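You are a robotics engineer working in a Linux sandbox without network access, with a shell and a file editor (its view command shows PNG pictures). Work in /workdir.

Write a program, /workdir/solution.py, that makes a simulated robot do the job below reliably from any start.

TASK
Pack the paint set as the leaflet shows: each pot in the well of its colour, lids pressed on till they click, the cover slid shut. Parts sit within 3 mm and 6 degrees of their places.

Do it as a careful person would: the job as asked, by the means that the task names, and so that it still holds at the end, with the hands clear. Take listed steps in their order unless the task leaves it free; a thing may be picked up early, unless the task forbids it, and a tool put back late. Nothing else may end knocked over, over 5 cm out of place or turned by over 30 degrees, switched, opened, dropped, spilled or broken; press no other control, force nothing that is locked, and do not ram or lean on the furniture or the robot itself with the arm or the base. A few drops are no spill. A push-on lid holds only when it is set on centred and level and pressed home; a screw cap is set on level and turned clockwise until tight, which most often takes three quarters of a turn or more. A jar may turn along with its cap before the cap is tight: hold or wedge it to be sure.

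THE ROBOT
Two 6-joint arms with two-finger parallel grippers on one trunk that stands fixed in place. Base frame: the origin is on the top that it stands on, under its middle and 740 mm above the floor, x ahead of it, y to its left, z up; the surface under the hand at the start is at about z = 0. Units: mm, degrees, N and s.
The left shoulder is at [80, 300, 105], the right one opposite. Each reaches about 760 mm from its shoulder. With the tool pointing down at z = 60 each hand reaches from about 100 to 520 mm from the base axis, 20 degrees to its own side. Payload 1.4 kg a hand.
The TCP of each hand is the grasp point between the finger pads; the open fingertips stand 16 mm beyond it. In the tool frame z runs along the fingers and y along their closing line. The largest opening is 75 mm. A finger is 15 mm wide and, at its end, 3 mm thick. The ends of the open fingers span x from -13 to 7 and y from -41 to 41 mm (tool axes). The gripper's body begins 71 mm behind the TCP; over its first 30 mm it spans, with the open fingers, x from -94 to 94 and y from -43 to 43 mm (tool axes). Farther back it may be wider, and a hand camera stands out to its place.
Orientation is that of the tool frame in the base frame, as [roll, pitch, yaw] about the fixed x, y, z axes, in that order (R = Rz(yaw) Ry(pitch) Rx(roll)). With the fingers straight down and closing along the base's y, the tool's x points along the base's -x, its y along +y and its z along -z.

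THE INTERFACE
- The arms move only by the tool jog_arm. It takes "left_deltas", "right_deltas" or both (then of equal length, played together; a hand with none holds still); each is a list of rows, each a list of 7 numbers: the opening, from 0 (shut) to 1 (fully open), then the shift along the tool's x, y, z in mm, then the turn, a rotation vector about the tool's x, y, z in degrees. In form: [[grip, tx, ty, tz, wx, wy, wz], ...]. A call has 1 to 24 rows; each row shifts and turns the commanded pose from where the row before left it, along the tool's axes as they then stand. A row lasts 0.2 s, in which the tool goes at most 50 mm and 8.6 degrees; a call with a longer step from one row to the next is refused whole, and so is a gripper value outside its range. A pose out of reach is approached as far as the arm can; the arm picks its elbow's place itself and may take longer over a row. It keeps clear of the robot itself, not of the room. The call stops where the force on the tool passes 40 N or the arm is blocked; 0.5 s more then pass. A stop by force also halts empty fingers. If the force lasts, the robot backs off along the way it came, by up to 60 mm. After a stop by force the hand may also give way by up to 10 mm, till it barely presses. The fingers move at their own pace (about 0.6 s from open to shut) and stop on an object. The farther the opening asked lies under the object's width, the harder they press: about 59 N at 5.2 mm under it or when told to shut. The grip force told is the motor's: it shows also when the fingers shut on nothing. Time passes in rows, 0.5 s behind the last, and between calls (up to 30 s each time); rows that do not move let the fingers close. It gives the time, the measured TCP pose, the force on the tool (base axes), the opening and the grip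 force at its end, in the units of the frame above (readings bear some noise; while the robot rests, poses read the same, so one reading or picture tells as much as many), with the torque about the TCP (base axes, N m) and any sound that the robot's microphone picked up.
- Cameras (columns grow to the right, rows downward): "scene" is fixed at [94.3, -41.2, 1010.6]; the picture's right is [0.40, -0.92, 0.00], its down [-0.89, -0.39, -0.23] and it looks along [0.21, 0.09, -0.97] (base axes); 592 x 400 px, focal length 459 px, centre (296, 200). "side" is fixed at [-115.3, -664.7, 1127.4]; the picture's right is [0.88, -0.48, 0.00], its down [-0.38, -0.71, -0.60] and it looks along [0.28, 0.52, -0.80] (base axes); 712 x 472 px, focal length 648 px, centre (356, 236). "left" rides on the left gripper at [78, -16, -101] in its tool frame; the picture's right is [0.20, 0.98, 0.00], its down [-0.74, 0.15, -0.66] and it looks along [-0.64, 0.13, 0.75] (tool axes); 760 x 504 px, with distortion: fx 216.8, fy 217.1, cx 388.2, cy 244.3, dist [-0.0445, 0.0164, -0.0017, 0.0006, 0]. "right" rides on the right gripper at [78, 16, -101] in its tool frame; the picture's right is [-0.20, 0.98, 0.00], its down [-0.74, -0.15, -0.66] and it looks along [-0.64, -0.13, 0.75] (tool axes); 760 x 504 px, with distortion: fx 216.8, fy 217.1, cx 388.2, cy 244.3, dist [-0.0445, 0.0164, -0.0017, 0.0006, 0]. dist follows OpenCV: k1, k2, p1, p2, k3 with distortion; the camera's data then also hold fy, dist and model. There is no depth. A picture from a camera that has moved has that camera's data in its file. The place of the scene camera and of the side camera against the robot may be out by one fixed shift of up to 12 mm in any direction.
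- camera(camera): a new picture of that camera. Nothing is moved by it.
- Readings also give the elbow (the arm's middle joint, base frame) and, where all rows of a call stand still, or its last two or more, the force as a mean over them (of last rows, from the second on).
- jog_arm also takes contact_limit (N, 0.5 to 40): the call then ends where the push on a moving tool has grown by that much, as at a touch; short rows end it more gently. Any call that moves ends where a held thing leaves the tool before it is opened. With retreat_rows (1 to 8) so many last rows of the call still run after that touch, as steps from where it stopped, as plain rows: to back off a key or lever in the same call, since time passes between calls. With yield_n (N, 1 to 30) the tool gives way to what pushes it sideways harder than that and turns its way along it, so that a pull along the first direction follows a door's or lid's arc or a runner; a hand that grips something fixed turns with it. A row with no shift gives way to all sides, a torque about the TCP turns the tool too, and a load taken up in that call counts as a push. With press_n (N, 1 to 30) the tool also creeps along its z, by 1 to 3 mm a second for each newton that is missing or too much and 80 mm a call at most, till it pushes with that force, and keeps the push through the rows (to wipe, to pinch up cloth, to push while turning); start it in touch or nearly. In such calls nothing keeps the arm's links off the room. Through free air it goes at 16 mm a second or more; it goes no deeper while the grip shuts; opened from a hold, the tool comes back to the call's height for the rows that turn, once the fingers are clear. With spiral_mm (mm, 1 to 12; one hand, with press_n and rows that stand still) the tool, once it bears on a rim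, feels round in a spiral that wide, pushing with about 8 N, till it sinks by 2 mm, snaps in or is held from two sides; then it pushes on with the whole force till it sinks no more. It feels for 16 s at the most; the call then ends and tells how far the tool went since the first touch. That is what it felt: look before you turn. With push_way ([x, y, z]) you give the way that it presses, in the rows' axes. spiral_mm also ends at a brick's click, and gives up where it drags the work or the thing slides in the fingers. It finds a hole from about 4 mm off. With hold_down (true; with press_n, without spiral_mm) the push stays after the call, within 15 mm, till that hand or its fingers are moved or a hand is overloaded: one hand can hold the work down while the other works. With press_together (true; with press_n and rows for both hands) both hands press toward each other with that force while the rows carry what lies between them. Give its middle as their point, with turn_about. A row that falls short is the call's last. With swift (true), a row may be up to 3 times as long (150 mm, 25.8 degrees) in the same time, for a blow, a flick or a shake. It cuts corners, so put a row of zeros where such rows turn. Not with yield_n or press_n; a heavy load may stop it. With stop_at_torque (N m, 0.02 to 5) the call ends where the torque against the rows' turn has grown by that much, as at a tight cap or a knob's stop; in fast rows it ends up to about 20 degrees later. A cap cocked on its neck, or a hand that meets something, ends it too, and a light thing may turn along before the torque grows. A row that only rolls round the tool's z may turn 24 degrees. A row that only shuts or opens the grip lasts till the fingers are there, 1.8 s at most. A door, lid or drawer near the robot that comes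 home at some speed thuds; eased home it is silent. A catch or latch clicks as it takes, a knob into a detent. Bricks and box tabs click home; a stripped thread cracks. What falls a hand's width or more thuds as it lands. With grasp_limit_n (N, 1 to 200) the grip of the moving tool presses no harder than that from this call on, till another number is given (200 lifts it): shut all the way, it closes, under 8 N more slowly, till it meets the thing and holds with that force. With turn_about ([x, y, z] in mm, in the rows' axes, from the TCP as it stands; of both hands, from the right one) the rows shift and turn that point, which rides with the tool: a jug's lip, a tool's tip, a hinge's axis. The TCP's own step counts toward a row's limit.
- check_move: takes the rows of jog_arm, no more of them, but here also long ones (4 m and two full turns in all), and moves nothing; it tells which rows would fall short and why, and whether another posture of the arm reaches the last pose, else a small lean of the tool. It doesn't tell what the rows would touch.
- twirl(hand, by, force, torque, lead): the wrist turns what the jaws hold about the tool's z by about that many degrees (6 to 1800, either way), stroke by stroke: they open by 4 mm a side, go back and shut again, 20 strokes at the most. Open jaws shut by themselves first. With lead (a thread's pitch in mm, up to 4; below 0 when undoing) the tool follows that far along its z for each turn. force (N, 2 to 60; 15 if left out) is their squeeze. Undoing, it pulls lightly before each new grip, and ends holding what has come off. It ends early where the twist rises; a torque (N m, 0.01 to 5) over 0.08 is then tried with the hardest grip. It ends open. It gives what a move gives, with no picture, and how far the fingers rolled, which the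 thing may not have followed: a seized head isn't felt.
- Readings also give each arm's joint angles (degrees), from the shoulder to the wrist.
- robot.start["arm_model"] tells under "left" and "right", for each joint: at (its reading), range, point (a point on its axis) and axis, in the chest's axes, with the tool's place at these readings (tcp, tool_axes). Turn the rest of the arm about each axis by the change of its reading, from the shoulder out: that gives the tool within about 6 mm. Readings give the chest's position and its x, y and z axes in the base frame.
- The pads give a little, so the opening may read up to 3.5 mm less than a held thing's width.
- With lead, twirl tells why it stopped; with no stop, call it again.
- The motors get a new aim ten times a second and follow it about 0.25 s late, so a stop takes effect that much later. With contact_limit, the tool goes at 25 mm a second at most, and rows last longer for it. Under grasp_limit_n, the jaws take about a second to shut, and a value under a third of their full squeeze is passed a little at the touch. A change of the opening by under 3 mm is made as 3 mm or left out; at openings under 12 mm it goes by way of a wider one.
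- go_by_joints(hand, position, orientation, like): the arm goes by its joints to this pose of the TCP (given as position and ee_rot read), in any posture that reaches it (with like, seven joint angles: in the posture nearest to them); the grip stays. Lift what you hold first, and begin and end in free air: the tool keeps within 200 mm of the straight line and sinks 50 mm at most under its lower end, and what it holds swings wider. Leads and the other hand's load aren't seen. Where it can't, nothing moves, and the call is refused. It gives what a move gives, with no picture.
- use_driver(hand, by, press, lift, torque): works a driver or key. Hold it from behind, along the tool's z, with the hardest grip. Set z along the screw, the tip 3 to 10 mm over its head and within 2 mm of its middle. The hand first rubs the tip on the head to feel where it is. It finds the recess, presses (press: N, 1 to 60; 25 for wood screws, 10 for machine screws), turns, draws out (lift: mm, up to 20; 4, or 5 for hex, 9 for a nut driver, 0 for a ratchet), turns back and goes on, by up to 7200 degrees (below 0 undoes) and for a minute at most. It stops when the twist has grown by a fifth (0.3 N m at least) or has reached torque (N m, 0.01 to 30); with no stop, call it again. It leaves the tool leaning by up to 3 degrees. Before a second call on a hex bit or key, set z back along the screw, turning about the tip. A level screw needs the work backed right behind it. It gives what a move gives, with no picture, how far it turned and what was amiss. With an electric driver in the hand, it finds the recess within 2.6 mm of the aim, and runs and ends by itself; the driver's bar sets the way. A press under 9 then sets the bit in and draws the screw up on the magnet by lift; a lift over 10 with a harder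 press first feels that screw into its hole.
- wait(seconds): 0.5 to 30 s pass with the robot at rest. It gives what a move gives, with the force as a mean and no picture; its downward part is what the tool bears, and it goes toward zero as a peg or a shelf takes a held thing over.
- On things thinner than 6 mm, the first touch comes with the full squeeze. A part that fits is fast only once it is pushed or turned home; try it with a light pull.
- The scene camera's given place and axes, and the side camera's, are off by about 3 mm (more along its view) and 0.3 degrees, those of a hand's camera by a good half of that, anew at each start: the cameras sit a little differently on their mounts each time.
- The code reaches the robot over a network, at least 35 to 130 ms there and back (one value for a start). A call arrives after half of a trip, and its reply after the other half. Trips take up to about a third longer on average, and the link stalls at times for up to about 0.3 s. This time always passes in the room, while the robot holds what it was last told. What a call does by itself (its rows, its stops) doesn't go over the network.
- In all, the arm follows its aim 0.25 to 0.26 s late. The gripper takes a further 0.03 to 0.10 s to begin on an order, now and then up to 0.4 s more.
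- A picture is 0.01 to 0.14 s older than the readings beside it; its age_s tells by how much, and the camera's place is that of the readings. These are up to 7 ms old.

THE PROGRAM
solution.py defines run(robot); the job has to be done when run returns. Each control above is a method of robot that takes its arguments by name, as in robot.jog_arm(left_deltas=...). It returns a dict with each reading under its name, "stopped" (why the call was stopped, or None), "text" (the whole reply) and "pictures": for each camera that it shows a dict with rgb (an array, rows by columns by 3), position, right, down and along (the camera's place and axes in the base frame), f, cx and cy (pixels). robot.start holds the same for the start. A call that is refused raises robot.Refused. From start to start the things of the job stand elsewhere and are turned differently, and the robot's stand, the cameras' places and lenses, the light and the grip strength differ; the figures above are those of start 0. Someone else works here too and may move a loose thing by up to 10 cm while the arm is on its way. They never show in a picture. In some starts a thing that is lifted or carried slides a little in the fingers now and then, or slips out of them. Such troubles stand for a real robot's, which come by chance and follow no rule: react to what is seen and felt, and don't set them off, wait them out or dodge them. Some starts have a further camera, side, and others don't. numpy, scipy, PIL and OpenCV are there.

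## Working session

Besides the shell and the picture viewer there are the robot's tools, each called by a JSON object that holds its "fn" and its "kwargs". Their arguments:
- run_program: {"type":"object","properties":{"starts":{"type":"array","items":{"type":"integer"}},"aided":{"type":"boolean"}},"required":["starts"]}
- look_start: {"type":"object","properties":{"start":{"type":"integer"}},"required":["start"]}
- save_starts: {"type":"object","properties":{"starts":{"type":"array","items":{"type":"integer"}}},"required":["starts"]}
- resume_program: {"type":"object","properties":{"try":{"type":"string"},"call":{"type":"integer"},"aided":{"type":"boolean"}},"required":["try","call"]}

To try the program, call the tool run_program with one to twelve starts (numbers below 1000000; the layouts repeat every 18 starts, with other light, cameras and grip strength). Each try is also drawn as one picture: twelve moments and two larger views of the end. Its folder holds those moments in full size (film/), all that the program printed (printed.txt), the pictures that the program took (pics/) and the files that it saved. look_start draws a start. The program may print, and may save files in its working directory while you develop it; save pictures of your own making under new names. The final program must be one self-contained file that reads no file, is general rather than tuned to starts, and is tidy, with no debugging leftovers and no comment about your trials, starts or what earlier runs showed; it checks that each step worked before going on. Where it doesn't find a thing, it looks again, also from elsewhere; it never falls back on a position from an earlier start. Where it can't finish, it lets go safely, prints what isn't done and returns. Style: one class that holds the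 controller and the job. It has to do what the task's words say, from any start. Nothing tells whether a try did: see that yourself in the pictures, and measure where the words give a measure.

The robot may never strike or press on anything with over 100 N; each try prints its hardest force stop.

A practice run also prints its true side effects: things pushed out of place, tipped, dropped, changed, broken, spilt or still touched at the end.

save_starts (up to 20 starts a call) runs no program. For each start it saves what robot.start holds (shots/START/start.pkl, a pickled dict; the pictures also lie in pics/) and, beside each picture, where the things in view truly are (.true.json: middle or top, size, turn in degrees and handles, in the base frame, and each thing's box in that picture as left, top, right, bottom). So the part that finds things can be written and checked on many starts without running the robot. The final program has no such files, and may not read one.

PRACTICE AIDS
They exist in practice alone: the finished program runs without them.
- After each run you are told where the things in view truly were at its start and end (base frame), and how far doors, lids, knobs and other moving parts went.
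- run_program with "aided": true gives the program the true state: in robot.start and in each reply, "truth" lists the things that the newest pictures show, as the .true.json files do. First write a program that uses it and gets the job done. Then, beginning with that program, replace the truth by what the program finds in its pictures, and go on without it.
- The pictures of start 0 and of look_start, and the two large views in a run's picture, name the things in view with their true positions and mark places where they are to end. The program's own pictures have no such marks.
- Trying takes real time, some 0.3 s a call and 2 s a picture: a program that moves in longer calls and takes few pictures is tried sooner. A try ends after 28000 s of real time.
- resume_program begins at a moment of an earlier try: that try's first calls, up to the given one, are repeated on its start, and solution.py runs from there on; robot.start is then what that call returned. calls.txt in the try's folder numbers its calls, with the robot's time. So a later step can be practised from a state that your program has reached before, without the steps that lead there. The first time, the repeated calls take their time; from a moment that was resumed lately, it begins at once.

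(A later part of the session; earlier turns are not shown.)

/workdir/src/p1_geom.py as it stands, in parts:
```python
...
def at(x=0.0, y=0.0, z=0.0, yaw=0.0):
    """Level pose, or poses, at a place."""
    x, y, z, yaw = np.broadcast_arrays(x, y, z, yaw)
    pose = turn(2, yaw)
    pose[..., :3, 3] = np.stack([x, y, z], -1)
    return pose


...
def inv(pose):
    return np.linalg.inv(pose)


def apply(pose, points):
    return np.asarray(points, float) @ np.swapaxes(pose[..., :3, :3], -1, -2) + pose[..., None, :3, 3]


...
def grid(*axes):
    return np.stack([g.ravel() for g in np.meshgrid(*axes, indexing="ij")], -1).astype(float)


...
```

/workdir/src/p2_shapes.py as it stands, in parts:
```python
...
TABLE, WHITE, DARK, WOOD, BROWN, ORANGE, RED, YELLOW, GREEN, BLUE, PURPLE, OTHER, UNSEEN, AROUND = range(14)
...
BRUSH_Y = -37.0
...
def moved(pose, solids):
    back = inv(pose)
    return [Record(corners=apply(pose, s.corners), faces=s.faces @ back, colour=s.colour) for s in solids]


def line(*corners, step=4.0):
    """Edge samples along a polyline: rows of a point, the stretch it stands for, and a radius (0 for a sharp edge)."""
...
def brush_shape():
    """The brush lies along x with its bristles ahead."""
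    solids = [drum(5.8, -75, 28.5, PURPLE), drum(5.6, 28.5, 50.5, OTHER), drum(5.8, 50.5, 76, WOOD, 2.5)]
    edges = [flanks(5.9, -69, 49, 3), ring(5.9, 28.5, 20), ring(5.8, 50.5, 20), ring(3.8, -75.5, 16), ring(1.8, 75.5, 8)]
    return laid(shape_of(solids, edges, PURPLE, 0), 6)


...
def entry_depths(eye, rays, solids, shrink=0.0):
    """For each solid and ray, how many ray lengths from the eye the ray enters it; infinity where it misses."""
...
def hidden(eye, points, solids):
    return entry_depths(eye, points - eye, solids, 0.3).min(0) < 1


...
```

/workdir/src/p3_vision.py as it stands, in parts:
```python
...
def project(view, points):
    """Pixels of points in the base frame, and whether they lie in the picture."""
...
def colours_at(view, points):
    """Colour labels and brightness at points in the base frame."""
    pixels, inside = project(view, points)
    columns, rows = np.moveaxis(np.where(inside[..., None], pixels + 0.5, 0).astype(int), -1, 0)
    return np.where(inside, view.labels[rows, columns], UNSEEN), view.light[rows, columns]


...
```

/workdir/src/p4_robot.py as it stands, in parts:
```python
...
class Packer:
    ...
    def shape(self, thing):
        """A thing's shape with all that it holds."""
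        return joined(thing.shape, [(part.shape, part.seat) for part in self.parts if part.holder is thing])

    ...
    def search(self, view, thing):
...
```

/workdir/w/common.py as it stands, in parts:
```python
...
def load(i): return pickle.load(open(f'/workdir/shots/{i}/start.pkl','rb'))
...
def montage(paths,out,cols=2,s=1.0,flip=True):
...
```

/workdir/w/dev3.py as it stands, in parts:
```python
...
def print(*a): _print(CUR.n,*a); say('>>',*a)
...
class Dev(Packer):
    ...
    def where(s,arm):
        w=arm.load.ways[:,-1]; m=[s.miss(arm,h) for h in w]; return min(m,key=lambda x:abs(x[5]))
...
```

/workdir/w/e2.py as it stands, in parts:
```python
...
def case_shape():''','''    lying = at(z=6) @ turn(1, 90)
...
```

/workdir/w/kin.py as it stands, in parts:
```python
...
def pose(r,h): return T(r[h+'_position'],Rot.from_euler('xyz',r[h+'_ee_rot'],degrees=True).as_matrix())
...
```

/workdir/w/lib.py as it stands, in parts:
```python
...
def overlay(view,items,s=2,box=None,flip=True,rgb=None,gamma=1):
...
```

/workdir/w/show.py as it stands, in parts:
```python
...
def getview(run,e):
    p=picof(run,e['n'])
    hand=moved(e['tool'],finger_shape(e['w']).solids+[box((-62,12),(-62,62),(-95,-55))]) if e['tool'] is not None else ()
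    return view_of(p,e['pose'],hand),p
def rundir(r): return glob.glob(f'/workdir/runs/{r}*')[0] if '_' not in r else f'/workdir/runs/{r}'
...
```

```bash
cd /workdir; cat w/dev3.py; grep -n -A40 'brush' runs/040_start120/dev.txt | sed -n 1,70p
```

```text
import pickle,traceback,time,zlib,base64
np.set_printoptions(suppress=True,precision=1,linewidth=200)
LOG=[];MOVES=[];STATES={};VIEWS=[];CUR=Record(n=0,quiet=False)
_fit_edges=fit_edges
def fit_edges(view,shape,pose,spread,blockers=(),start=None):
    f=_fit_edges(view,shape,pose,spread,blockers,start)
    LOG.append(dict(n=CUR.n,pose=view.pose,tool=getattr(view,'tool',None),w=getattr(view,'w',None),shape=shape,prior=pose,spread=spread,blockers=blockers,start=start,fit=f))
    return f
_print=print; OUT=open('dev.txt','w')
def say(*a): _print(CUR.n,*a,file=OUT,flush=True)
def print(*a): _print(CUR.n,*a); say('>>',*a)
class Tap:
    def __init__(s,r): s.r=r; s.start=r.start; s.Refused=r.Refused
    def __getattr__(s,k):
        def f(**kw):
            CUR.n+=1; r=getattr(s.r,k)(**kw)
            odd=[l for l in r['text'].split('\n') if l and not l.startswith(('clock','left_','right_','chest','heard')) and 'joints allow' not in l and k!='camera']
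            if r.get('stopped') or odd or r.get('heard'):
                say('  !!',k,r.get('stopped'),r.get('heard'),odd)
            if 'truth' in r and k=='camera': CUR.truth=r['truth']
            return r
        return f
def P3(p): return None if p is None else np.array([*p[:3,3],yaw_of(p)]).round().astype(int)
class Dev(Packer):
    def jog(s,arm,steps,**o):
        Packer.jog(s,arm,steps,**o); MOVES.append(dict(n=CUR.n,h=arm.name,cmd=arm.command,o=o,r={k:v for k,v in s.reply.items() if k not in('pictures','truth')}))
    def mark(s,tag):
        d={k:v for k,v in s.__dict__.items() if k!='robot'}; d['reply']={k:v for k,v in s.reply.items() if k not in('pictures','truth')}
        STATES[CUR.n]=zlib.compress(pickle.dumps(d)); say('# mark',tag)
    def look(s,arm):
        v=Packer.look(s,arm); v.w=s.opening(arm); VIEWS.append(dict(n=CUR.n,pose=v.pose,hiding=v.hiding,tool=v.tool,w=v.w)); return v
    def look_from_above(s):
        v=Packer.look_from_above(s); VIEWS.append(dict(n=CUR.n,pose=v.pose,hiding=v.hiding)); return v
    def locate(s,views,thing,least):
        r=Packer.locate(s,views,thing,least); say('  locate',thing.name,len(views),least,P3(thing.pose)); return r
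    def calibrate(s,arm):
        Packer.calibrate(s,arm); say('calibrated',arm.name,arm.offsets,arm.shift,arm.lens[:3,3],sum(x.arm is arm for x in s.sightings))
    def align_overview(s):
        Packer.align_overview(s); say('shift',s.scene_shift[:2,3])
    def spot(s,view,thing,error,*a):
        b=thing.pose; n=len(LOG); f=Packer.spot(s,view,thing,error,*a); g=max((l['fit'] for l in LOG[n:]),key=lambda f:f.score)
        if not f or thing is not s.case or np.abs(six_of(inv(b)@g.pose)).max()>3: say('  spot',thing.name,'OK' if f else 'FAIL',g.count,round(g.share,2),six_of(inv(b)@g.pose),'z',g.pose[2,3].round(1))
        return f
    def watch_load(s,view,blockers=()):
        b=view.arm.taken; Packer.watch_load(s,view,blockers); F=[l['fit'] for l in LOG[-4:]]; k=int(np.argmax([f.score-d for f,d in zip(F,(0,8,21,30))])); f=F[k]
        s.lastload=(f.count,round(float(f.share),2),six_of(inv(b)@view.arm.in_hand),'SLID'*(k>0)+'k%d %s'%(k,np.array([g.score-F[0].score for g in F[1:]]).round()),'w',s.opening(view.arm))
        if not len(blockers): say('  load',*s.lastload)
    def where(s,arm):
        w=arm.load.ways[:,-1]; m=[s.miss(arm,h) for h in w]; return min(m,key=lambda x:abs(x[5]))
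    def watch(s,arm,*a):
        n=len(LOG); p=Packer.watch(s,arm,*a); g=LOG[-5]['fit']; say('  watch',s.where(arm),'case',g.count,round(g.share,2),round(p,1),'| load',*s.lastload,'trim',arm.trim); return p
    def watch_cover(s,arm):
        r=Packer.watch_cover(s,arm); say('  watch cover',s.where(arm),r,'| load',*s.lastload); return r
    def push(s,arm,*a,**k):
        Packer.push(s,arm,*a,**k); say('  push',s.where(arm),'F',s.reply[arm.name+'_force'])
    def press(s,arm,*a):
        Packer.press(s,arm,*a); say('  push',s.where(arm),a[1],'N F',s.reply[arm.name+'_force'])
    def wiggle(s,arm,*a):
        Packer.wiggle(s,arm,*a); say('  wiggle',a[1:],s.where(arm),'F',s.reply[arm.name+'_force'])
    def carry_out(s,p):
        say('==',p.thing.name+' (fallen)'*p.thing.fallen,p.arm.name,'lean',LEANS[p.hold%len(LEANS)],'hold',p.hold//len(LEANS),'val %.2f'%p.value,'from',P3(s.place_of(p.thing)),'goal',P3(p.goal),'case',P3(s.case.pose))
        Packer.carry_out(s,p)
    def pack(s,part):
        if part.holder is s.case: return True
        s.mark(part.name); return Packer.pack(s,part)
    def prepare(s):
        if not s.resumed: Packer.prepare(s)
def run(robot):
    t0=time.time()
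    if 'STATE' in globals():
        s=Dev.__new__(Dev); s.__dict__.update(pickle.loads(zlib.decompress(base64.b64decode(STATE[1])))); s.robot=Tap(robot); CUR.n=STATE[0]; s.resumed=True
        s.feet=[moved(at(*arm.links.base), [FOOT])[0] for arm in s.arms]
        for t in (s.case,s.rack): t.otherwise=None; t.fallen=False
        for a,b in zip(s.parts,paint_set()): a.__dict__.update({k:v for k,v in b.__dict__.items() if k not in('pose','holder','seat')})
    else: s=Dev(Tap(robot)); s.resumed=False
    try: main(s)
    except Exception: print(traceback.format_exc())
    finally:
        pickle.dump(dict(log=LOG,moves=MOVES,states=STATES,views=VIEWS,sightings=s.sightings,arms=[(a.offsets,a.lens) for a in s.arms]),open('log.pkl','wb')); print('real %.0f'%(time.time()-t0))
def main(s): s.work()
8:7   locate brush 1 0.86 [479 159   0 -84]
9-7   locate lid of the red pot 1 0.89 [420 -11   0   0]
10-7   locate lid of the yellow pot 1 0.89 [104  25   0   0]
11-7   locate lid of the green pot 1 0.89 [214 -82   0   0]
12-7   locate lid of the blue pot 1 0.89 [408 -95   0   0]
13-15   spot case OK 514 0.97 [  5.6 -13.2  -5.2  -2.6  -1.1   1. ] z -5.2
14-17   spot case OK 529 0.96 [-1.3  3.8 -1.7 -2.4 -0.9  0.9] z -1.7
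15-21   spot case OK 492 0.96 [-1.2 -4.3 -2.1 -3.  -0.9 -1.1] z -2.1
16-27 calibrated left [-0.  -0.7  0.5 -1.2  2.2 -1.6] [-4.9 -7.5  0.3] [ 73.6 -14.4 -97.8] 7
17-31   locate case 1 0.7 [301  85   0 -84]
18-31 shift [-1.9 -9.1]
19-31 # mark long divider
20-31 == long divider left lean 6 hold 0 val 0.98 from [301 314   3   0] goal None case [299  76   0 -84]
21-33   spot rack OK 553 0.97 [-5.3 -1.3 -0.9  0.9  0.4  0.5] z -0.9
22-35   spot rack OK 494 0.96 [ 0.5 -0.7  0.2  0.1 -0.   0.1] z -0.8
23-39   load 46 1.0 [ 0.2  0.3  0.2 -0.1 -0.1  0.1] k0 [0. 2. 3.] w 3.0
24-41   watch [-3.5  1.5 55.9  0.   0.3 13.8] case 468 0.89 3.6 | load 46 0.98 [ 0.1  0.1  0.  -0.1 -0.1  0.1] k0 [0. 3. 3.] w 3.0 trim [ 0.6 -0.7  1.3]
25-43   watch [-0.1 -2.2 26.  -0.4  0.2 -0. ] case 491 0.93 0.7 | load 46 1.0 [ 0.  -0.  -0.  -0.1 -0.1 -0. ] k0 [0. 0. 0.] w 2.9 trim [ 1.2 -0.7  1.7]
26-44   push [-0.7 -0.5 18.3 -0.2  0.3 -0.2] F [0.8, 0.1, 5.5]
27-45   watch [-0.1 -1.2 18.2 -0.2  0.2 -0.5] case 461 0.89 1.5 | load 46 0.97 [ 0.3  0.1 -0.6 -0.1 -0.1 -0.1] k0 [0. 1. 1.] w 2.9 trim [ 1.2 -0.7  1.7]
28-46   wiggle (0, 3, 0.8999999999999999) [ 0.4  0.6 13.6 -0.4  0.1 -0. ] F [-3.4, 3.3, -0.4]
29-47   watch [ 0.4  0.4 13.2 -0.5 -0.   0. ] case 445 0.92 0.3 | load 46 0.99 [ 0.4  0.1 -1.  -0.1 -0.2 -0. ] k0 [0. 3. 3.] w 2.9 trim [ 1.2 -0.7  1.7]
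30-48   push [ 0.5 -0.7 -1.2 -0.3  0.2  0.1] F [0.6, -1.6, 4.6]
31-49   watch [-0.   0.1 -0.4 -0.4  0.2  0.2] case 413 0.85 1.3 | load 42 0.97 [ 0.3  0.1 -0.5 -0.1 -0.1  0. ] k0 [0. 4. 5.] w 2.9 trim [ 1.2 -0.7  1.7]
32-52 # mark short divider 1
33-52 == short divider 1 left lean 6 hold 0 val 0.98 from [297 277   2   0] goal None case [298  74   0 -84]
34-54   spot rack OK 381 0.98 [-0.1  2.   0.7 -0.1 -0.1  0.3] z -0.1
35-56   spot rack OK 349 0.96 [ 0.1 -1.3 -0.6 -0.   0.1 -0.1] z -0.8
36-60   load 43 0.96 [ 0.4  0.4  0.4  0.  -0.   0. ] k0 [ 0. -4. -5.] w 3.0
37-62   watch [ 0.9 -2.4 55.6 -0.4 -0.1 19.5] case 603 0.94 1.6 | load 43 1.0 [ 0.   0.   0.2 -0.  -0.1  0. ] k0 [ 0. -5. -7.] w 3.0 trim [0.8 0.1 1.5]
38-64   watch [ 1.  -0.7 27.1  0.3 -0.2  0.1] case 619 0.97 1.0 | load 41 0.93 [ 0.1 -0.   0.1 -0.1 -0.1  0. ] k0 [  0.  -9. -10.] w 3.0 trim [0.4 0.7 1.4]
39-65   push [ 0.   1.4 18.4  0.2 -0.1 -0.2] F [0.7, 0.2, 5.3]
40-66   watch [ 0.2  0.9 18.9  0.3 -0.1 -0.4] case 612 0.98 1.1 | load 32 0.98 [ 0.3  0.   0.1 -0.  -0.1  0.1] k0 [ 0.  0. -2.] w 3.0 trim [0.4 0.7 1.4]
41-67   wiggle (0, 3, 0.8999999999999999) [ 0.6  0.7 13.5  0.2  0.  -0.1] F [2.2, -2.1, 0.6]
42-68   watch [ 0.   0.1 13.   0.3  0.1 -0.3] case 599 0.98 0.9 | load 26 1.0 [ 0.1 -0.   0.1 -0.  -0.1 -0. ] k0 [ 0. -1. -1.] w 3.0 trim [0.4 0.7 1.4]
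43-69   push [-0.2  0.4 -1.3 -0.   0.3  0.1] F [1.3, -1.9, 5.9]
44-70   watch [-0.1  0.3 -0.7 -0.1  0.2  0.1] case 528 0.99 0.3 | load 22 0.94 [-0.  -0.   0.2 -0.  -0.   0. ] k0 [ 0. -1. -0.] w 3.0 trim [0.4 0.7 1.4]
45-73 # mark short divider 2
46-73 == short divider 2 left lean 6 hold 0 val 0.97 from [297 242   1   0] goal None case [297  76  -1 -83]
47-75   spot rack OK 283 0.99 [ 0.2 -0.2  0.7 -0.3 -0.1  0.1] z -0.1
48-77   spot rack OK 253 0.96 [-0.  -0.7 -0.1  0.   0.1  0.1] z -0.3
--
125:227 # mark brush
126:227 == brush left lean 18 hold 0 val 0.61 from [477 150   0 -84] goal None case [294  73  -1 -84]
127:229   spot brush OK 119 0.87 [-5.9 -4.6  0.3  0.   0.1  0.4] z 0.3
128:231   spot brush OK 118 0.88 [ 1.4 -2.9 -1.3  0.  -0.4 -0.6] z -1.0
129-235   load 56 0.68 [ 0.4 -0.1 -0.7  0.  -0.1  0.3] k0 [ 0.  9. 12.] w 10.4
130-237   watch [ 1.7 -2.  42.6 -0.5  0.3 -0.5] case 884 0.87 1.2 | load 56 0.71 [ 0.1 -0.   0.  -0.  -0.  -0.1] k0 [0. 2. 3.] w 10.4 trim [-0.2  0.1  1.6]
131-239   watch [-0.7 -2.5 11.6 -0.5  0.4 -0.2] case 754 0.86 0.7 | load 56 0.77 [-0.1  0.1 -0.   0.   0.1  0. ] k0 [0. 2. 7.] w 10.4 trim [ 0.6 -0.1  2.3]
132-240   push [-1.1 -0.2  1.5 -0.3  0.6 -0. ] F [-0.6, -0.3, 5.5]
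133-241   watch [-1.6 -0.3  1.1 -0.3  0.2  0. ] case 682 0.86 0.8 | load 46 0.95 [-0.7  0.4 -0.6  0.1 -0.2  0.2] k0 [0. 1. 1.] w 10.4 trim [ 0.6 -0.1  2.3]
134-244 # mark lid of the red pot
135-244 == lid of the red pot left lean 18 hold 0 val 0.91 from [418 -20   0   0] goal None case [296  74   0 -83]
136-246   spot lid of the red pot OK 73 0.96 [-5.2 -2.4 -2.8 -0.2  0.7  0. ] z -2.8
137-248   spot lid of the red pot OK 36 1.0 [ 0.8 -3.6 -0.7  0.2 -0.6 -0. ] z -3.5
138-252   load 41 0.95 [0.8 0.2 1.5 0.1 0.  0. ] k0 [0. 4. 6.] w 31.1
139-254   watch [-0.7  1.1 38.1  0.   0.2  0. ] case 758 0.9 0.7 | load 41 1.0 [-0.3  0.   0.3  0.   0.   0. ] k0 [0. 0. 0.] w 31.1 trim [-0.5  0.3  1.2]
140-256   watch [ 3.9  0.6 19.5 -0.3 14.7  0.3] case 631 0.86 1.9 | load 41 1.0 [-0.4 -0.1  0.3 -0.  -0.  -0. ] k0 [0. 0. 0.] w 31.1 trim [-0.7  0.6  1. ]
141-257   push [ 3.9  0.3  5.7 -0.1 15.1 -0.2] F [0.1, -0.4, 7.1]
142-258   push [-1.4  0.4  1.6  0.3  0.2 -0.2] F [1.9, -1.6, 2.9]
143-259   push [-1.9  0.2  0.6  0.2  0.5 -0.2] 5 N F [-3.0, 1.3, 7.4]
144-260   push [-2.3 -0.   0.2  0.2  0.7 -0.3] 10 N F [-2.0, 0.5, 12.2]
145-261   !! jog_arm None snap []
146-261   push [-2.7 -0.3 -1.3 -0.   1.  -0.4] 15 N F [-0.7, 0.4, 17.1]
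147-264 # mark lid of the yellow pot
148-264 == lid of the yellow pot left lean 24 hold 0 val 0.83 from [102  16   0   0] goal None case [295  74  -1 -84]
149-266   spot lid of the yellow pot OK 73 0.94 [ 8.   2.1  3.3  0.2 -0.9  0. ] z 3.3
150-268   spot lid of the yellow pot OK 73 0.85 [-0.  -0.3 -0.2 -0.4 -0.2  0. ] z 3.1
151-272   load 43 1.0 [-1.   0.3  1.1  0.2 -0.3  0. ] k0 [0. 3. 3.] w 31.4
152-274   watch [-0.1 -0.2 37.7  0.   0.3 -0.6] case 895 0.84 1.8 | load 42 0.83 [-0.7 -0.   0.4  0.1 -0.   0. ] k0 [0. 0. 1.] w 31.4 trim [-0.8 -0.3  0.5]
```

```bash
cd /workdir; cat w/lib.py | head -60; ls runs | tail -40; cat w/sm.py
```

```text
import glob
for _f in sorted(glob.glob('/workdir/src/p[0-3]*.py')): exec(compile(open(_f).read(),_f,'exec'))
from common import load,truth,save,pic,montage,crop,scatter,pickle
import time,sys
np.set_printoptions(suppress=True,linewidth=200,precision=2)
PAL=np.array([(128,128,128),(255,255,255),(0,0,0),(220,180,130),(90,55,30),(255,120,0),(230,0,0),(255,240,0),(0,200,0),(0,60,255),(170,0,220),(0,220,220),(60,0,60)],np.uint8)
def overlay(view,items,s=2,box=None,flip=True,rgb=None,gamma=1):
    im=np.clip(view.rgb if rgb is None else rgb,0,255); im=(255*(im/255.)**gamma).astype(np.uint8); P=[]
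    for it in items:
        pts,_=visible_edges(view,it[0],it[1],it[2] if len(it)>2 else ()); P.append(project(view,apply(it[1],pts))[0])
    if box is None: box=(0,0,*view.size)
    elif np.isscalar(box):
        c=np.clip((np.vstack(P).min(0)+np.vstack(P).max(0))/2 if len(np.vstack(P)) else view.size/2,box/2,view.size-box/2).astype(int); box=(c[0]-box//2,c[1]-box//2,c[0]+box//2,c[1]+box//2)
    im=cv2.resize(im[box[1]:box[3],box[0]:box[2]],None,fx=s,fy=s,interpolation=cv2.INTER_CUBIC)
    for u,col in zip(P,[(255,0,255),(0,255,255),(0,255,0),(255,0,0)]*9):
        for a in u-box[:2]: cv2.circle(im,tuple((((a+.5)*s-.5)*16).round().astype(int)),14,col,-1,cv2.LINE_AA,4)
    return np.ascontiguousarray(im[::-1,::-1]) if flip else im
def tpose(t): return at(t['centre'][0],t['centre'][1],t['foot_top_z'][0],t['yaw'])
import os
if os.path.exists('/workdir/w/m.png'): os.remove('/workdir/w/m.png')
def labels_at(v,p): return colours_at(v,p)[0]
034_start93
035_start93
036_start93
037_start100
037_start101
037_start105
037_start106
037_start108
037_start125
037_start94
037_start95
037_start96
037_start97
037_start98
037_start99
038_start109
038_start110
038_start111
038_start112
038_start113
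038_start114
038_start115
038_start116
038_start117
038_start118
038_start119
038_start124
039_start119
040_start120
040_start121
040_start122
040_start123
040_start126
040_start127
040_start128
040_start129
040_start130
040_start131
040_start132
040_start133
import sys,glob,re
# sm.py RUN kind : compact trace of the steps of one kind
run,kind=sys.argv[1:3]
for f in sorted(glob.glob(f'/workdir/runs/{run}*/dev.txt')):
    out=[];on=False
    for l in open(f):
        if ' == ' in l:
            name=l.split(' == ')[1]; on=bool(re.match(kind,name))
            if on:
                m=re.search(r'(left|right) lean (\S+)',name); out.append('\n  %s %s %s%s:'%(l.split()[0],re.sub('lid of the | pot| divider','',name[:m.start()]).strip(),m[1][0].upper(),m[2]))
        elif on:
            m=re.search(r'(push|wiggle|watch)[^\[]*\[([^\]]*)\]',l)
            if m:
                v=[float(x) for x in m[2].split()]
                if m[1]=='watch' and v[2]>30: continue
                out.append({'push':'P','wiggle':'W','watch':'o'}[m[1]]+'(%.0f,%.0f,%.0f)'%tuple(x+0.001 for x in v[:3]))
            elif 'snap' in l: out.append('SNAP')
            elif '>>' in l: out.append('FAIL')
    print(f.split('/')[-2],''.join(out).replace('-0,','0,').replace('-0)','0)'))
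```

```bash
cd /workdir/w; cat > br1.py <<'EOF'
from show import *
import re
BR=brush_shape()
def along(view,pose,blockers,shape=BR):
    eye=apply(inv(pose),[view.eye])[0]
    rays=grid(np.arange(-100,60,0.25),[0],[6])-eye
    depths=entry_depths(eye,rays,shape.solids)
    inside=np.isfinite(depths[0])&(depths.argmin(0)==0)
    pts=eye+rays*np.where(np.isfinite(depths.min(0)),depths.min(0),1)[:,None]
    sh=np.arange(-12,12.1,.25)
    P=apply(pose@at(sh),pts)
    seen=colours_at(view,P)[0]
    known=(seen!=UNSEEN)&~hidden(view.eye,P.reshape(-1,3),blockers).reshape(seen.shape)
    pur=seen==PURPLE
    res=[]
    for part in (pts[:,0]<-40,pts[:,0]>0):
        bad=((pur!=inside)&known&part).sum(1)*.25
        k=np.flatnonzero(bad<=bad.min()+.01)
        res.append((sh[k].mean(),bad.min(),np.ptp(sh[k])))
    return res
if __name__=='__main__':
  for run in sorted(sum([glob.glob(f'/workdir/runs/{a}*') for a in sys.argv[1:]],[])):
    L=pickle.load(open(run+'/log.pkl','rb'))['log']
    txt=open(run+'/dev.txt').read()
    n0=int(re.search(r'(\d+) # mark brush',txt)[1]); n1=int(re.search(r'(\d+) # mark lid of the red',txt)[1]); m=re.search(r'(\d+) # mark cover',txt); n2=int(m[1]) if m else 9999
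    print(run.split('/')[-1],re.findall(r'== brush (\w+ lean \S+ hold \d)',txt))
    for n in sorted({e['n'] for e in L if n0<e['n']<=n1}):
        es=[e for e in L if e['n']==n and e['shape'].colour==PURPLE and e['tool'] is not None]
        if not es: continue
        e=max(zip(es,(0,8,21,30) if len(es)==4 else (0,0,0)),key=lambda x:x[0]['fit'].score-x[1])[0]
        v,p=getview(run,e)
        print('   ',n,'hand' if len(es)==4 else 'spot',' | '.join('%5.1f bad %4.1f flat %4.1f'%r for r in along(v,e['fit'].pose,e['blockers'])))
    out=[]
    for n in sorted({e['n'] for e in L if n1<e['n']<=n2}):
        es=[e for e in L if e['n']==n and len(e['shape'].solids)>30]
        if not es: continue
        e=max(es,key=lambda e:e['fit'].score); v,p=getview(run,e)
        r=along(v,e['fit'].pose@at(0,BRUSH_Y,23),list(e['blockers'])+moved(e['fit'].pose,case_shape().solids))
        out.append('/'.join('%.1f'%a[0] if a[1]<3 and a[2]<1.5 else '-' for a in r))
    print('    in case:',' '.join(out))
EOF
python br1.py 040_start120 040_start123 038_start110 040_start121 040_start122
```

```text
038_start110 ['right lean 12 hold 1']
    295 spot  -1.6 bad  0.2 flat  0.2 |  -0.8 bad  0.0 flat  0.0
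    297 spot  -0.8 bad  0.0 flat  0.0 |  -0.2 bad  0.0 flat  0.0
    301 hand  -1.1 bad  0.0 flat 21.8 |  -0.5 bad  0.0 flat  0.0
    304 hand  -4.0 bad  0.0 flat 16.0 |   0.0 bad  0.0 flat  0.0
    306 hand  -4.6 bad  0.0 flat 14.8 |   0.2 bad  0.0 flat  0.0
    308 hand  -4.2 bad  0.0 flat 15.5 |   0.0 bad  0.0 flat  0.0
    in case: -1.5/- 1.8/- 2.2/-1.2 -/-1.1 -/-1.2 -/-1.5 -1.9/-1.8 2.9/-1.0 0.5/-0.8 -/-0.8 -/-1.2 -/-1.0 -/-1.5
040_start120 ['left lean 18 hold 0']
    229 spot   2.8 bad  0.0 flat  0.0 |   0.5 bad  0.0 flat  0.0
    231 spot   3.9 bad  0.2 flat  0.2 |   1.4 bad  0.2 flat  0.2
    235 hand   4.6 bad  0.2 flat  0.2 |   0.0 bad  0.0 flat 24.0
    237 hand   4.9 bad  0.2 flat  0.2 |   0.0 bad  0.0 flat 24.0
    239 hand   8.2 bad  0.5 flat  0.5 |   0.0 bad  0.0 flat 24.0
    241 hand   9.8 bad  0.5 flat  0.0 |   3.9 bad  0.0 flat 16.2
    in case: 11.2/8.0 7.9/- 7.1/6.2 6.0/- -/7.8 -/7.0 -/7.9 -/8.0 -/8.8 -/8.2
040_start121 ['left lean 38 hold 1', 'left lean 12 hold 1', 'right lean 6 hold 3']
    262 spot   5.4 bad  0.0 flat  0.2 |   0.5 bad  0.0 flat  0.0
    264 spot  -0.3 bad  8.8 flat  7.2 |   5.1 bad 21.5 flat 13.8
    268 hand   0.0 bad  0.0 flat 24.0 |   4.7 bad 21.5 flat 12.2
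    276 spot  -0.8 bad  0.0 flat  0.0 |   0.0 bad  0.0 flat  0.0
    311 spot  -1.9 bad  0.2 flat  0.2 |   0.0 bad  0.0 flat  0.0
    313 spot  -6.0 bad  0.5 flat 11.5 |   0.2 bad  0.0 flat  0.0
    317 hand   0.0 bad  0.0 flat 24.0 |  -0.2 bad  2.5 flat  0.0
    319 hand   0.0 bad  0.0 flat 24.0 |   0.0 bad  2.0 flat  0.0
    321 hand   0.0 bad  0.0 flat 24.0 |  -0.1 bad  4.2 flat  0.2
    323 hand   0.0 bad  0.0 flat 24.0 |  -0.1 bad  4.2 flat  0.2
    in case: -1.0/- -1.6/- -1.5/- -1.1/0.0 -0.5/-0.2 1.0/0.0 -/0.5 2.0/0.5 -/0.2 -/0.8
040_start122 ['right lean 0 hold 1']
    214 spot   0.2 bad  0.0 flat  0.0 |   0.0 bad  0.0 flat  0.0
    216 spot   0.4 bad  0.0 flat  0.2 |   0.0 bad  0.0 flat  0.0
    220 hand  -1.0 bad  0.0 flat 22.0 |  -0.5 bad  0.0 flat  0.0
    222 hand  -1.5 bad  0.0 flat 21.0 |  -0.5 bad  0.0 flat  0.0
    224 hand  -1.9 bad  0.0 flat 20.2 |  -0.5 bad  0.0 flat  0.0
    226 hand  -1.9 bad  0.0 flat 20.2 |  -0.5 bad  0.0 flat  0.0
    in case: 7.9/- 1.2/- -1.5/0.5 -1.6/0.5 -1.9/1.0 -1.1/0.5 -/0.8 -/1.0
040_start123 ['right lean 6 hold 1', 'right lean 6 hold 1', 'left lean 6 hold 3']
    213 spot  -1.8 bad  0.0 flat  0.0 |  -0.5 bad  0.0 flat  0.0
    215 spot  -0.5 bad  0.0 flat  0.0 |   0.0 bad  0.0 flat  0.0
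    219 hand  -1.1 bad  0.0 flat 21.8 |  -0.2 bad  0.0 flat  0.0
    232 spot  -0.8 bad  0.0 flat  0.0 |   0.0 bad  0.0 flat  0.0
    234 spot   3.9 bad  0.0 flat  0.2 |   0.5 bad  0.0 flat  0.0
    238 hand   0.0 bad  0.0 flat 24.0 |  -2.5 bad  0.0 flat  0.0
    240 hand   0.0 bad  0.0 flat 24.0 |   0.1 bad  7.0 flat  0.2
    242 hand   0.0 bad  0.0 flat 24.0 |   0.1 bad  9.0 flat  0.2
    244 hand   0.0 bad  0.0 flat 24.0 |   0.0 bad 10.2 flat  0.0
    in case: -1.1/-2.0 -2.4/-2.2 -0.2/-1.8 -/-1.8 -/-1.2 -/-2.0 -/-1.5 -/-2.5
```

```bash
cd /workdir; ls shots | head -30; python - <<'EOF'
import json,glob
for f in sorted(glob.glob('/workdir/shots/*/*scene.true.json')+glob.glob('/workdir/shots/*/pics/*scene.true.json'))[:3]:
    d=json.load(open(f)); 
    for t in (d if isinstance(d,list) else d.get('things',d)):
        if 'brush' in str(t.get('name','')) or 'case' in str(t.get('name','')): print(t)
EOF
cat w/lf.py | head -60
```

```text
0
1
10
11
12
13
14
15
16
17
2
3
4
5
6
7
8
9
{'name': 'paint case', 'centre': [318.0, 82.0, 26.0], 'size': [190.0, 130.0, 53.0], 'yaw': -85.0, 'tilt': 0, 'foot_top_z': [0.0, 53.0], 'box': [233, 142, 336, 228]}
{'name': 'chunky brush', 'centre': [263.0, -71.0, 6.0], 'size': [152.0, 12.0, 12.0], 'yaw': 15.0, 'tilt': 0, 'foot_top_z': [0.0, 12.0], 'box': [333, 203, 345, 272]}
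{'name': 'paint case', 'centre': [405.0, -131.0, 26.0], 'size': [190.0, 130.0, 53.0], 'yaw': -76.0, 'tilt': 0, 'foot_top_z': [0.0, 53.0], 'box': [231, 105, 342, 197]}
{'name': 'chunky brush', 'centre': [260.0, -144.0, 6.0], 'size': [152.0, 12.0, 12.0], 'yaw': 112.0, 'tilt': 0, 'foot_top_z': [0.0, 12.0], 'box': [262, 204, 332, 240]}
{'name': 'paint case', 'centre': [365.0, -35.0, 26.0], 'size': [190.0, 130.0, 53.0], 'yaw': -104.0, 'tilt': 0, 'foot_top_z': [0.0, 53.0], 'box': [184, 143, 302, 255]}
{'name': 'chunky brush', 'centre': [130.0, -40.0, 8.0], 'size': [152.0, 12.0, 12.0], 'yaw': -175.0, 'tilt': 9, 'foot_top_z': [-1.0, 17.0], 'box': [308, 243, 378, 286]}
from dbg import *
for i in range(18):
    r=R(); r.start=st=load(i); s=Dry(r); T=truth(i); rack=levelled(tpose([t for t in T if t['name']=='long divider'][0])); L=leaflet_shape(); o=[]; t0=time.time()
    H=[x for a in s.arms for x in arm_solids(joint_frames(a.links,joint_angles(a.links,read_pose(st,a.name))))]
    for k in('scene','side'):
        p=st['pictures'][k]; v=view_of(p,camera_pose(p))
        F=sorted([fit_edges(v,L,rack@at(x,y),spread_of(12,16,4,.3,.5,2),H) for x,y in grid(range(190,291,25),range(-350,-130,35))],key=lambda f:-f.score); f=F[0]
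        alt=[g for g in F if gap(g.pose,f.pose)>22][0]
        o.append('%s %s n%d %.2f sc %.0f/%.0f'%(k,six_of(inv(rack)@f.pose)[[0,1,2,4,5]].round(),f.count,f.share,f.score,alt.score))
    print(i,*o,'%.1fs'%(time.time()-t0))
```

```bash
cd /workdir/w; cat > br2.py <<'EOF'
from show import *
ims=[]
for spec in sys.argv[1:]:
    r,n=spec.split(':'); n=int(n); run=rundir(r); L=pickle.load(open(run+'/log.pkl','rb'))['log']
    es=[e for e in L if e['n']==n and e['shape'].colour==PURPLE]
    if es:
        e=max(zip(es,(0,8,21,30) if len(es)==4 else (0,0,0)),key=lambda x:x[0]['fit'].score-x[1])[0]; pose=e['fit'].pose
    else:
        e=max([e for e in L if e['n']==n and len(e['shape'].solids)>30],key=lambda e:e['fit'].score); pose=e['fit'].pose@at(0,BRUSH_Y,23)
    v,p=getview(run,e)
    im=overlay(v,[(brush_shape(),pose,e['blockers'])],3.6,250,rgb=p['rgb'],gamma=.75); cv2.putText(im,spec,(4,16),0,.6,(0,255,0),2); ims.append(im)
montage(ims,'m.png',2,1,False)
EOF
python br2.py 038_start110:295 038_start110:297 038_start110:308 040_start123:244
```

```text
(no output)
```

View /workdir/w/m.png

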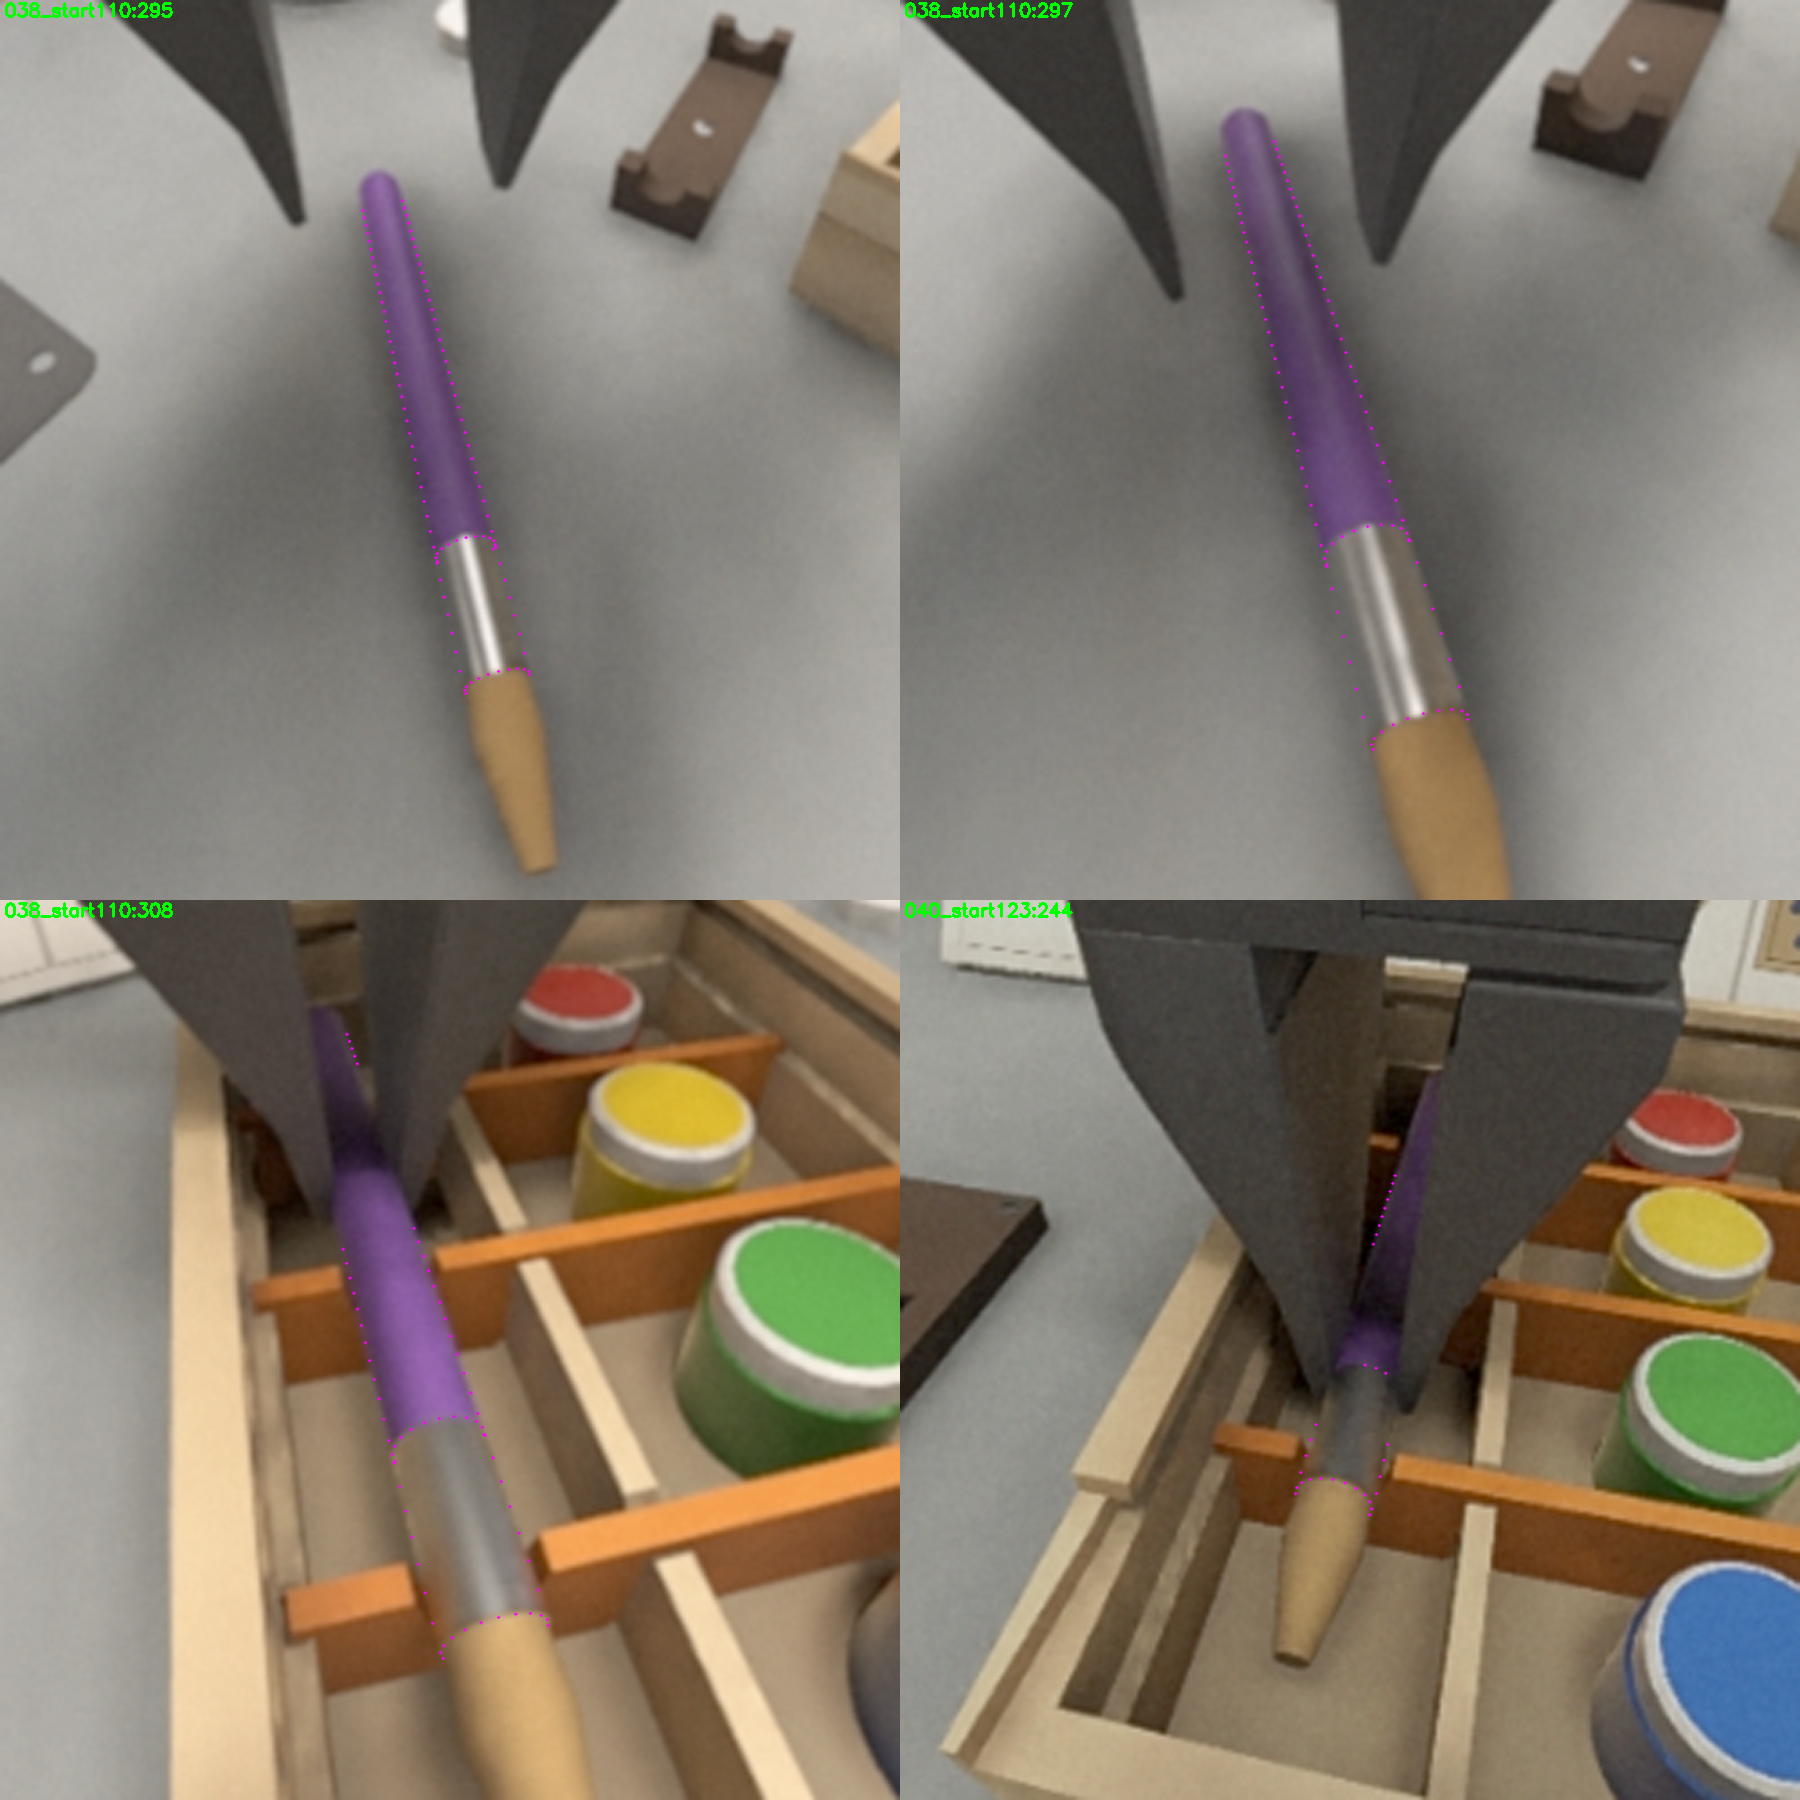

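```bash
cd /workdir/w; cat > br3.py <<'EOF'
from show import *
import re
# rectified strips of the brush in the case: plane through the axis (z=29), x from -95 to 95
ims=[]
for r in sys.argv[1:]:
    run=rundir(r); L=pickle.load(open(run+'/log.pkl','rb'))['log']; txt=open(run+'/dev.txt').read()
    n1=int(re.search(r'(\d+) # mark lid of the red',txt)[1]); m=re.search(r'(\d+) # mark cover',txt); n2=int(m[1]) if m else 9999
    ns=sorted({e['n'] for e in L if n1<e['n']<=n2+14 and len(e['shape'].solids)>30})
    for n in ns[::2][:8]:
        e=max([e for e in L if e['n']==n and len(e['shape'].solids)>30],key=lambda e:e['fit'].score); v,p=getview(run,e)
        xs=np.arange(-95,95,1/9); ys=np.arange(-27,-47,-1/9*2)
        P=np.stack([*np.meshgrid(xs,ys),np.full((len(ys),len(xs)),29.)],-1)
        px=project(v,apply(e['fit'].pose,P.reshape(-1,3)))[0].reshape(len(ys),len(xs),2).astype(np.float32)
        im=cv2.remap(p['rgb'],px,None,cv2.INTER_CUBIC); im=(255*(im/255.)**.7).astype(np.uint8)
        for x in (-76,28.5,50.5,76): cv2.line(im,(int((x+95)*9),0),(int((x+95)*9),25),(0,255,0),1); cv2.line(im,(int((x+95)*9),65),(int((x+95)*9),90),(0,255,0),1)
        cv2.putText(im,'%s %d eye %s'%(r[-3:],n,apply(inv(e['fit'].pose),[v.eye])[0].round()),(500,16),0,.6,(0,255,0),2); ims.append(im)
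montage(ims,'m.png',1,1,False)
EOF
python br3.py 038_start110 040_start123 
```

```text
(no output)
```

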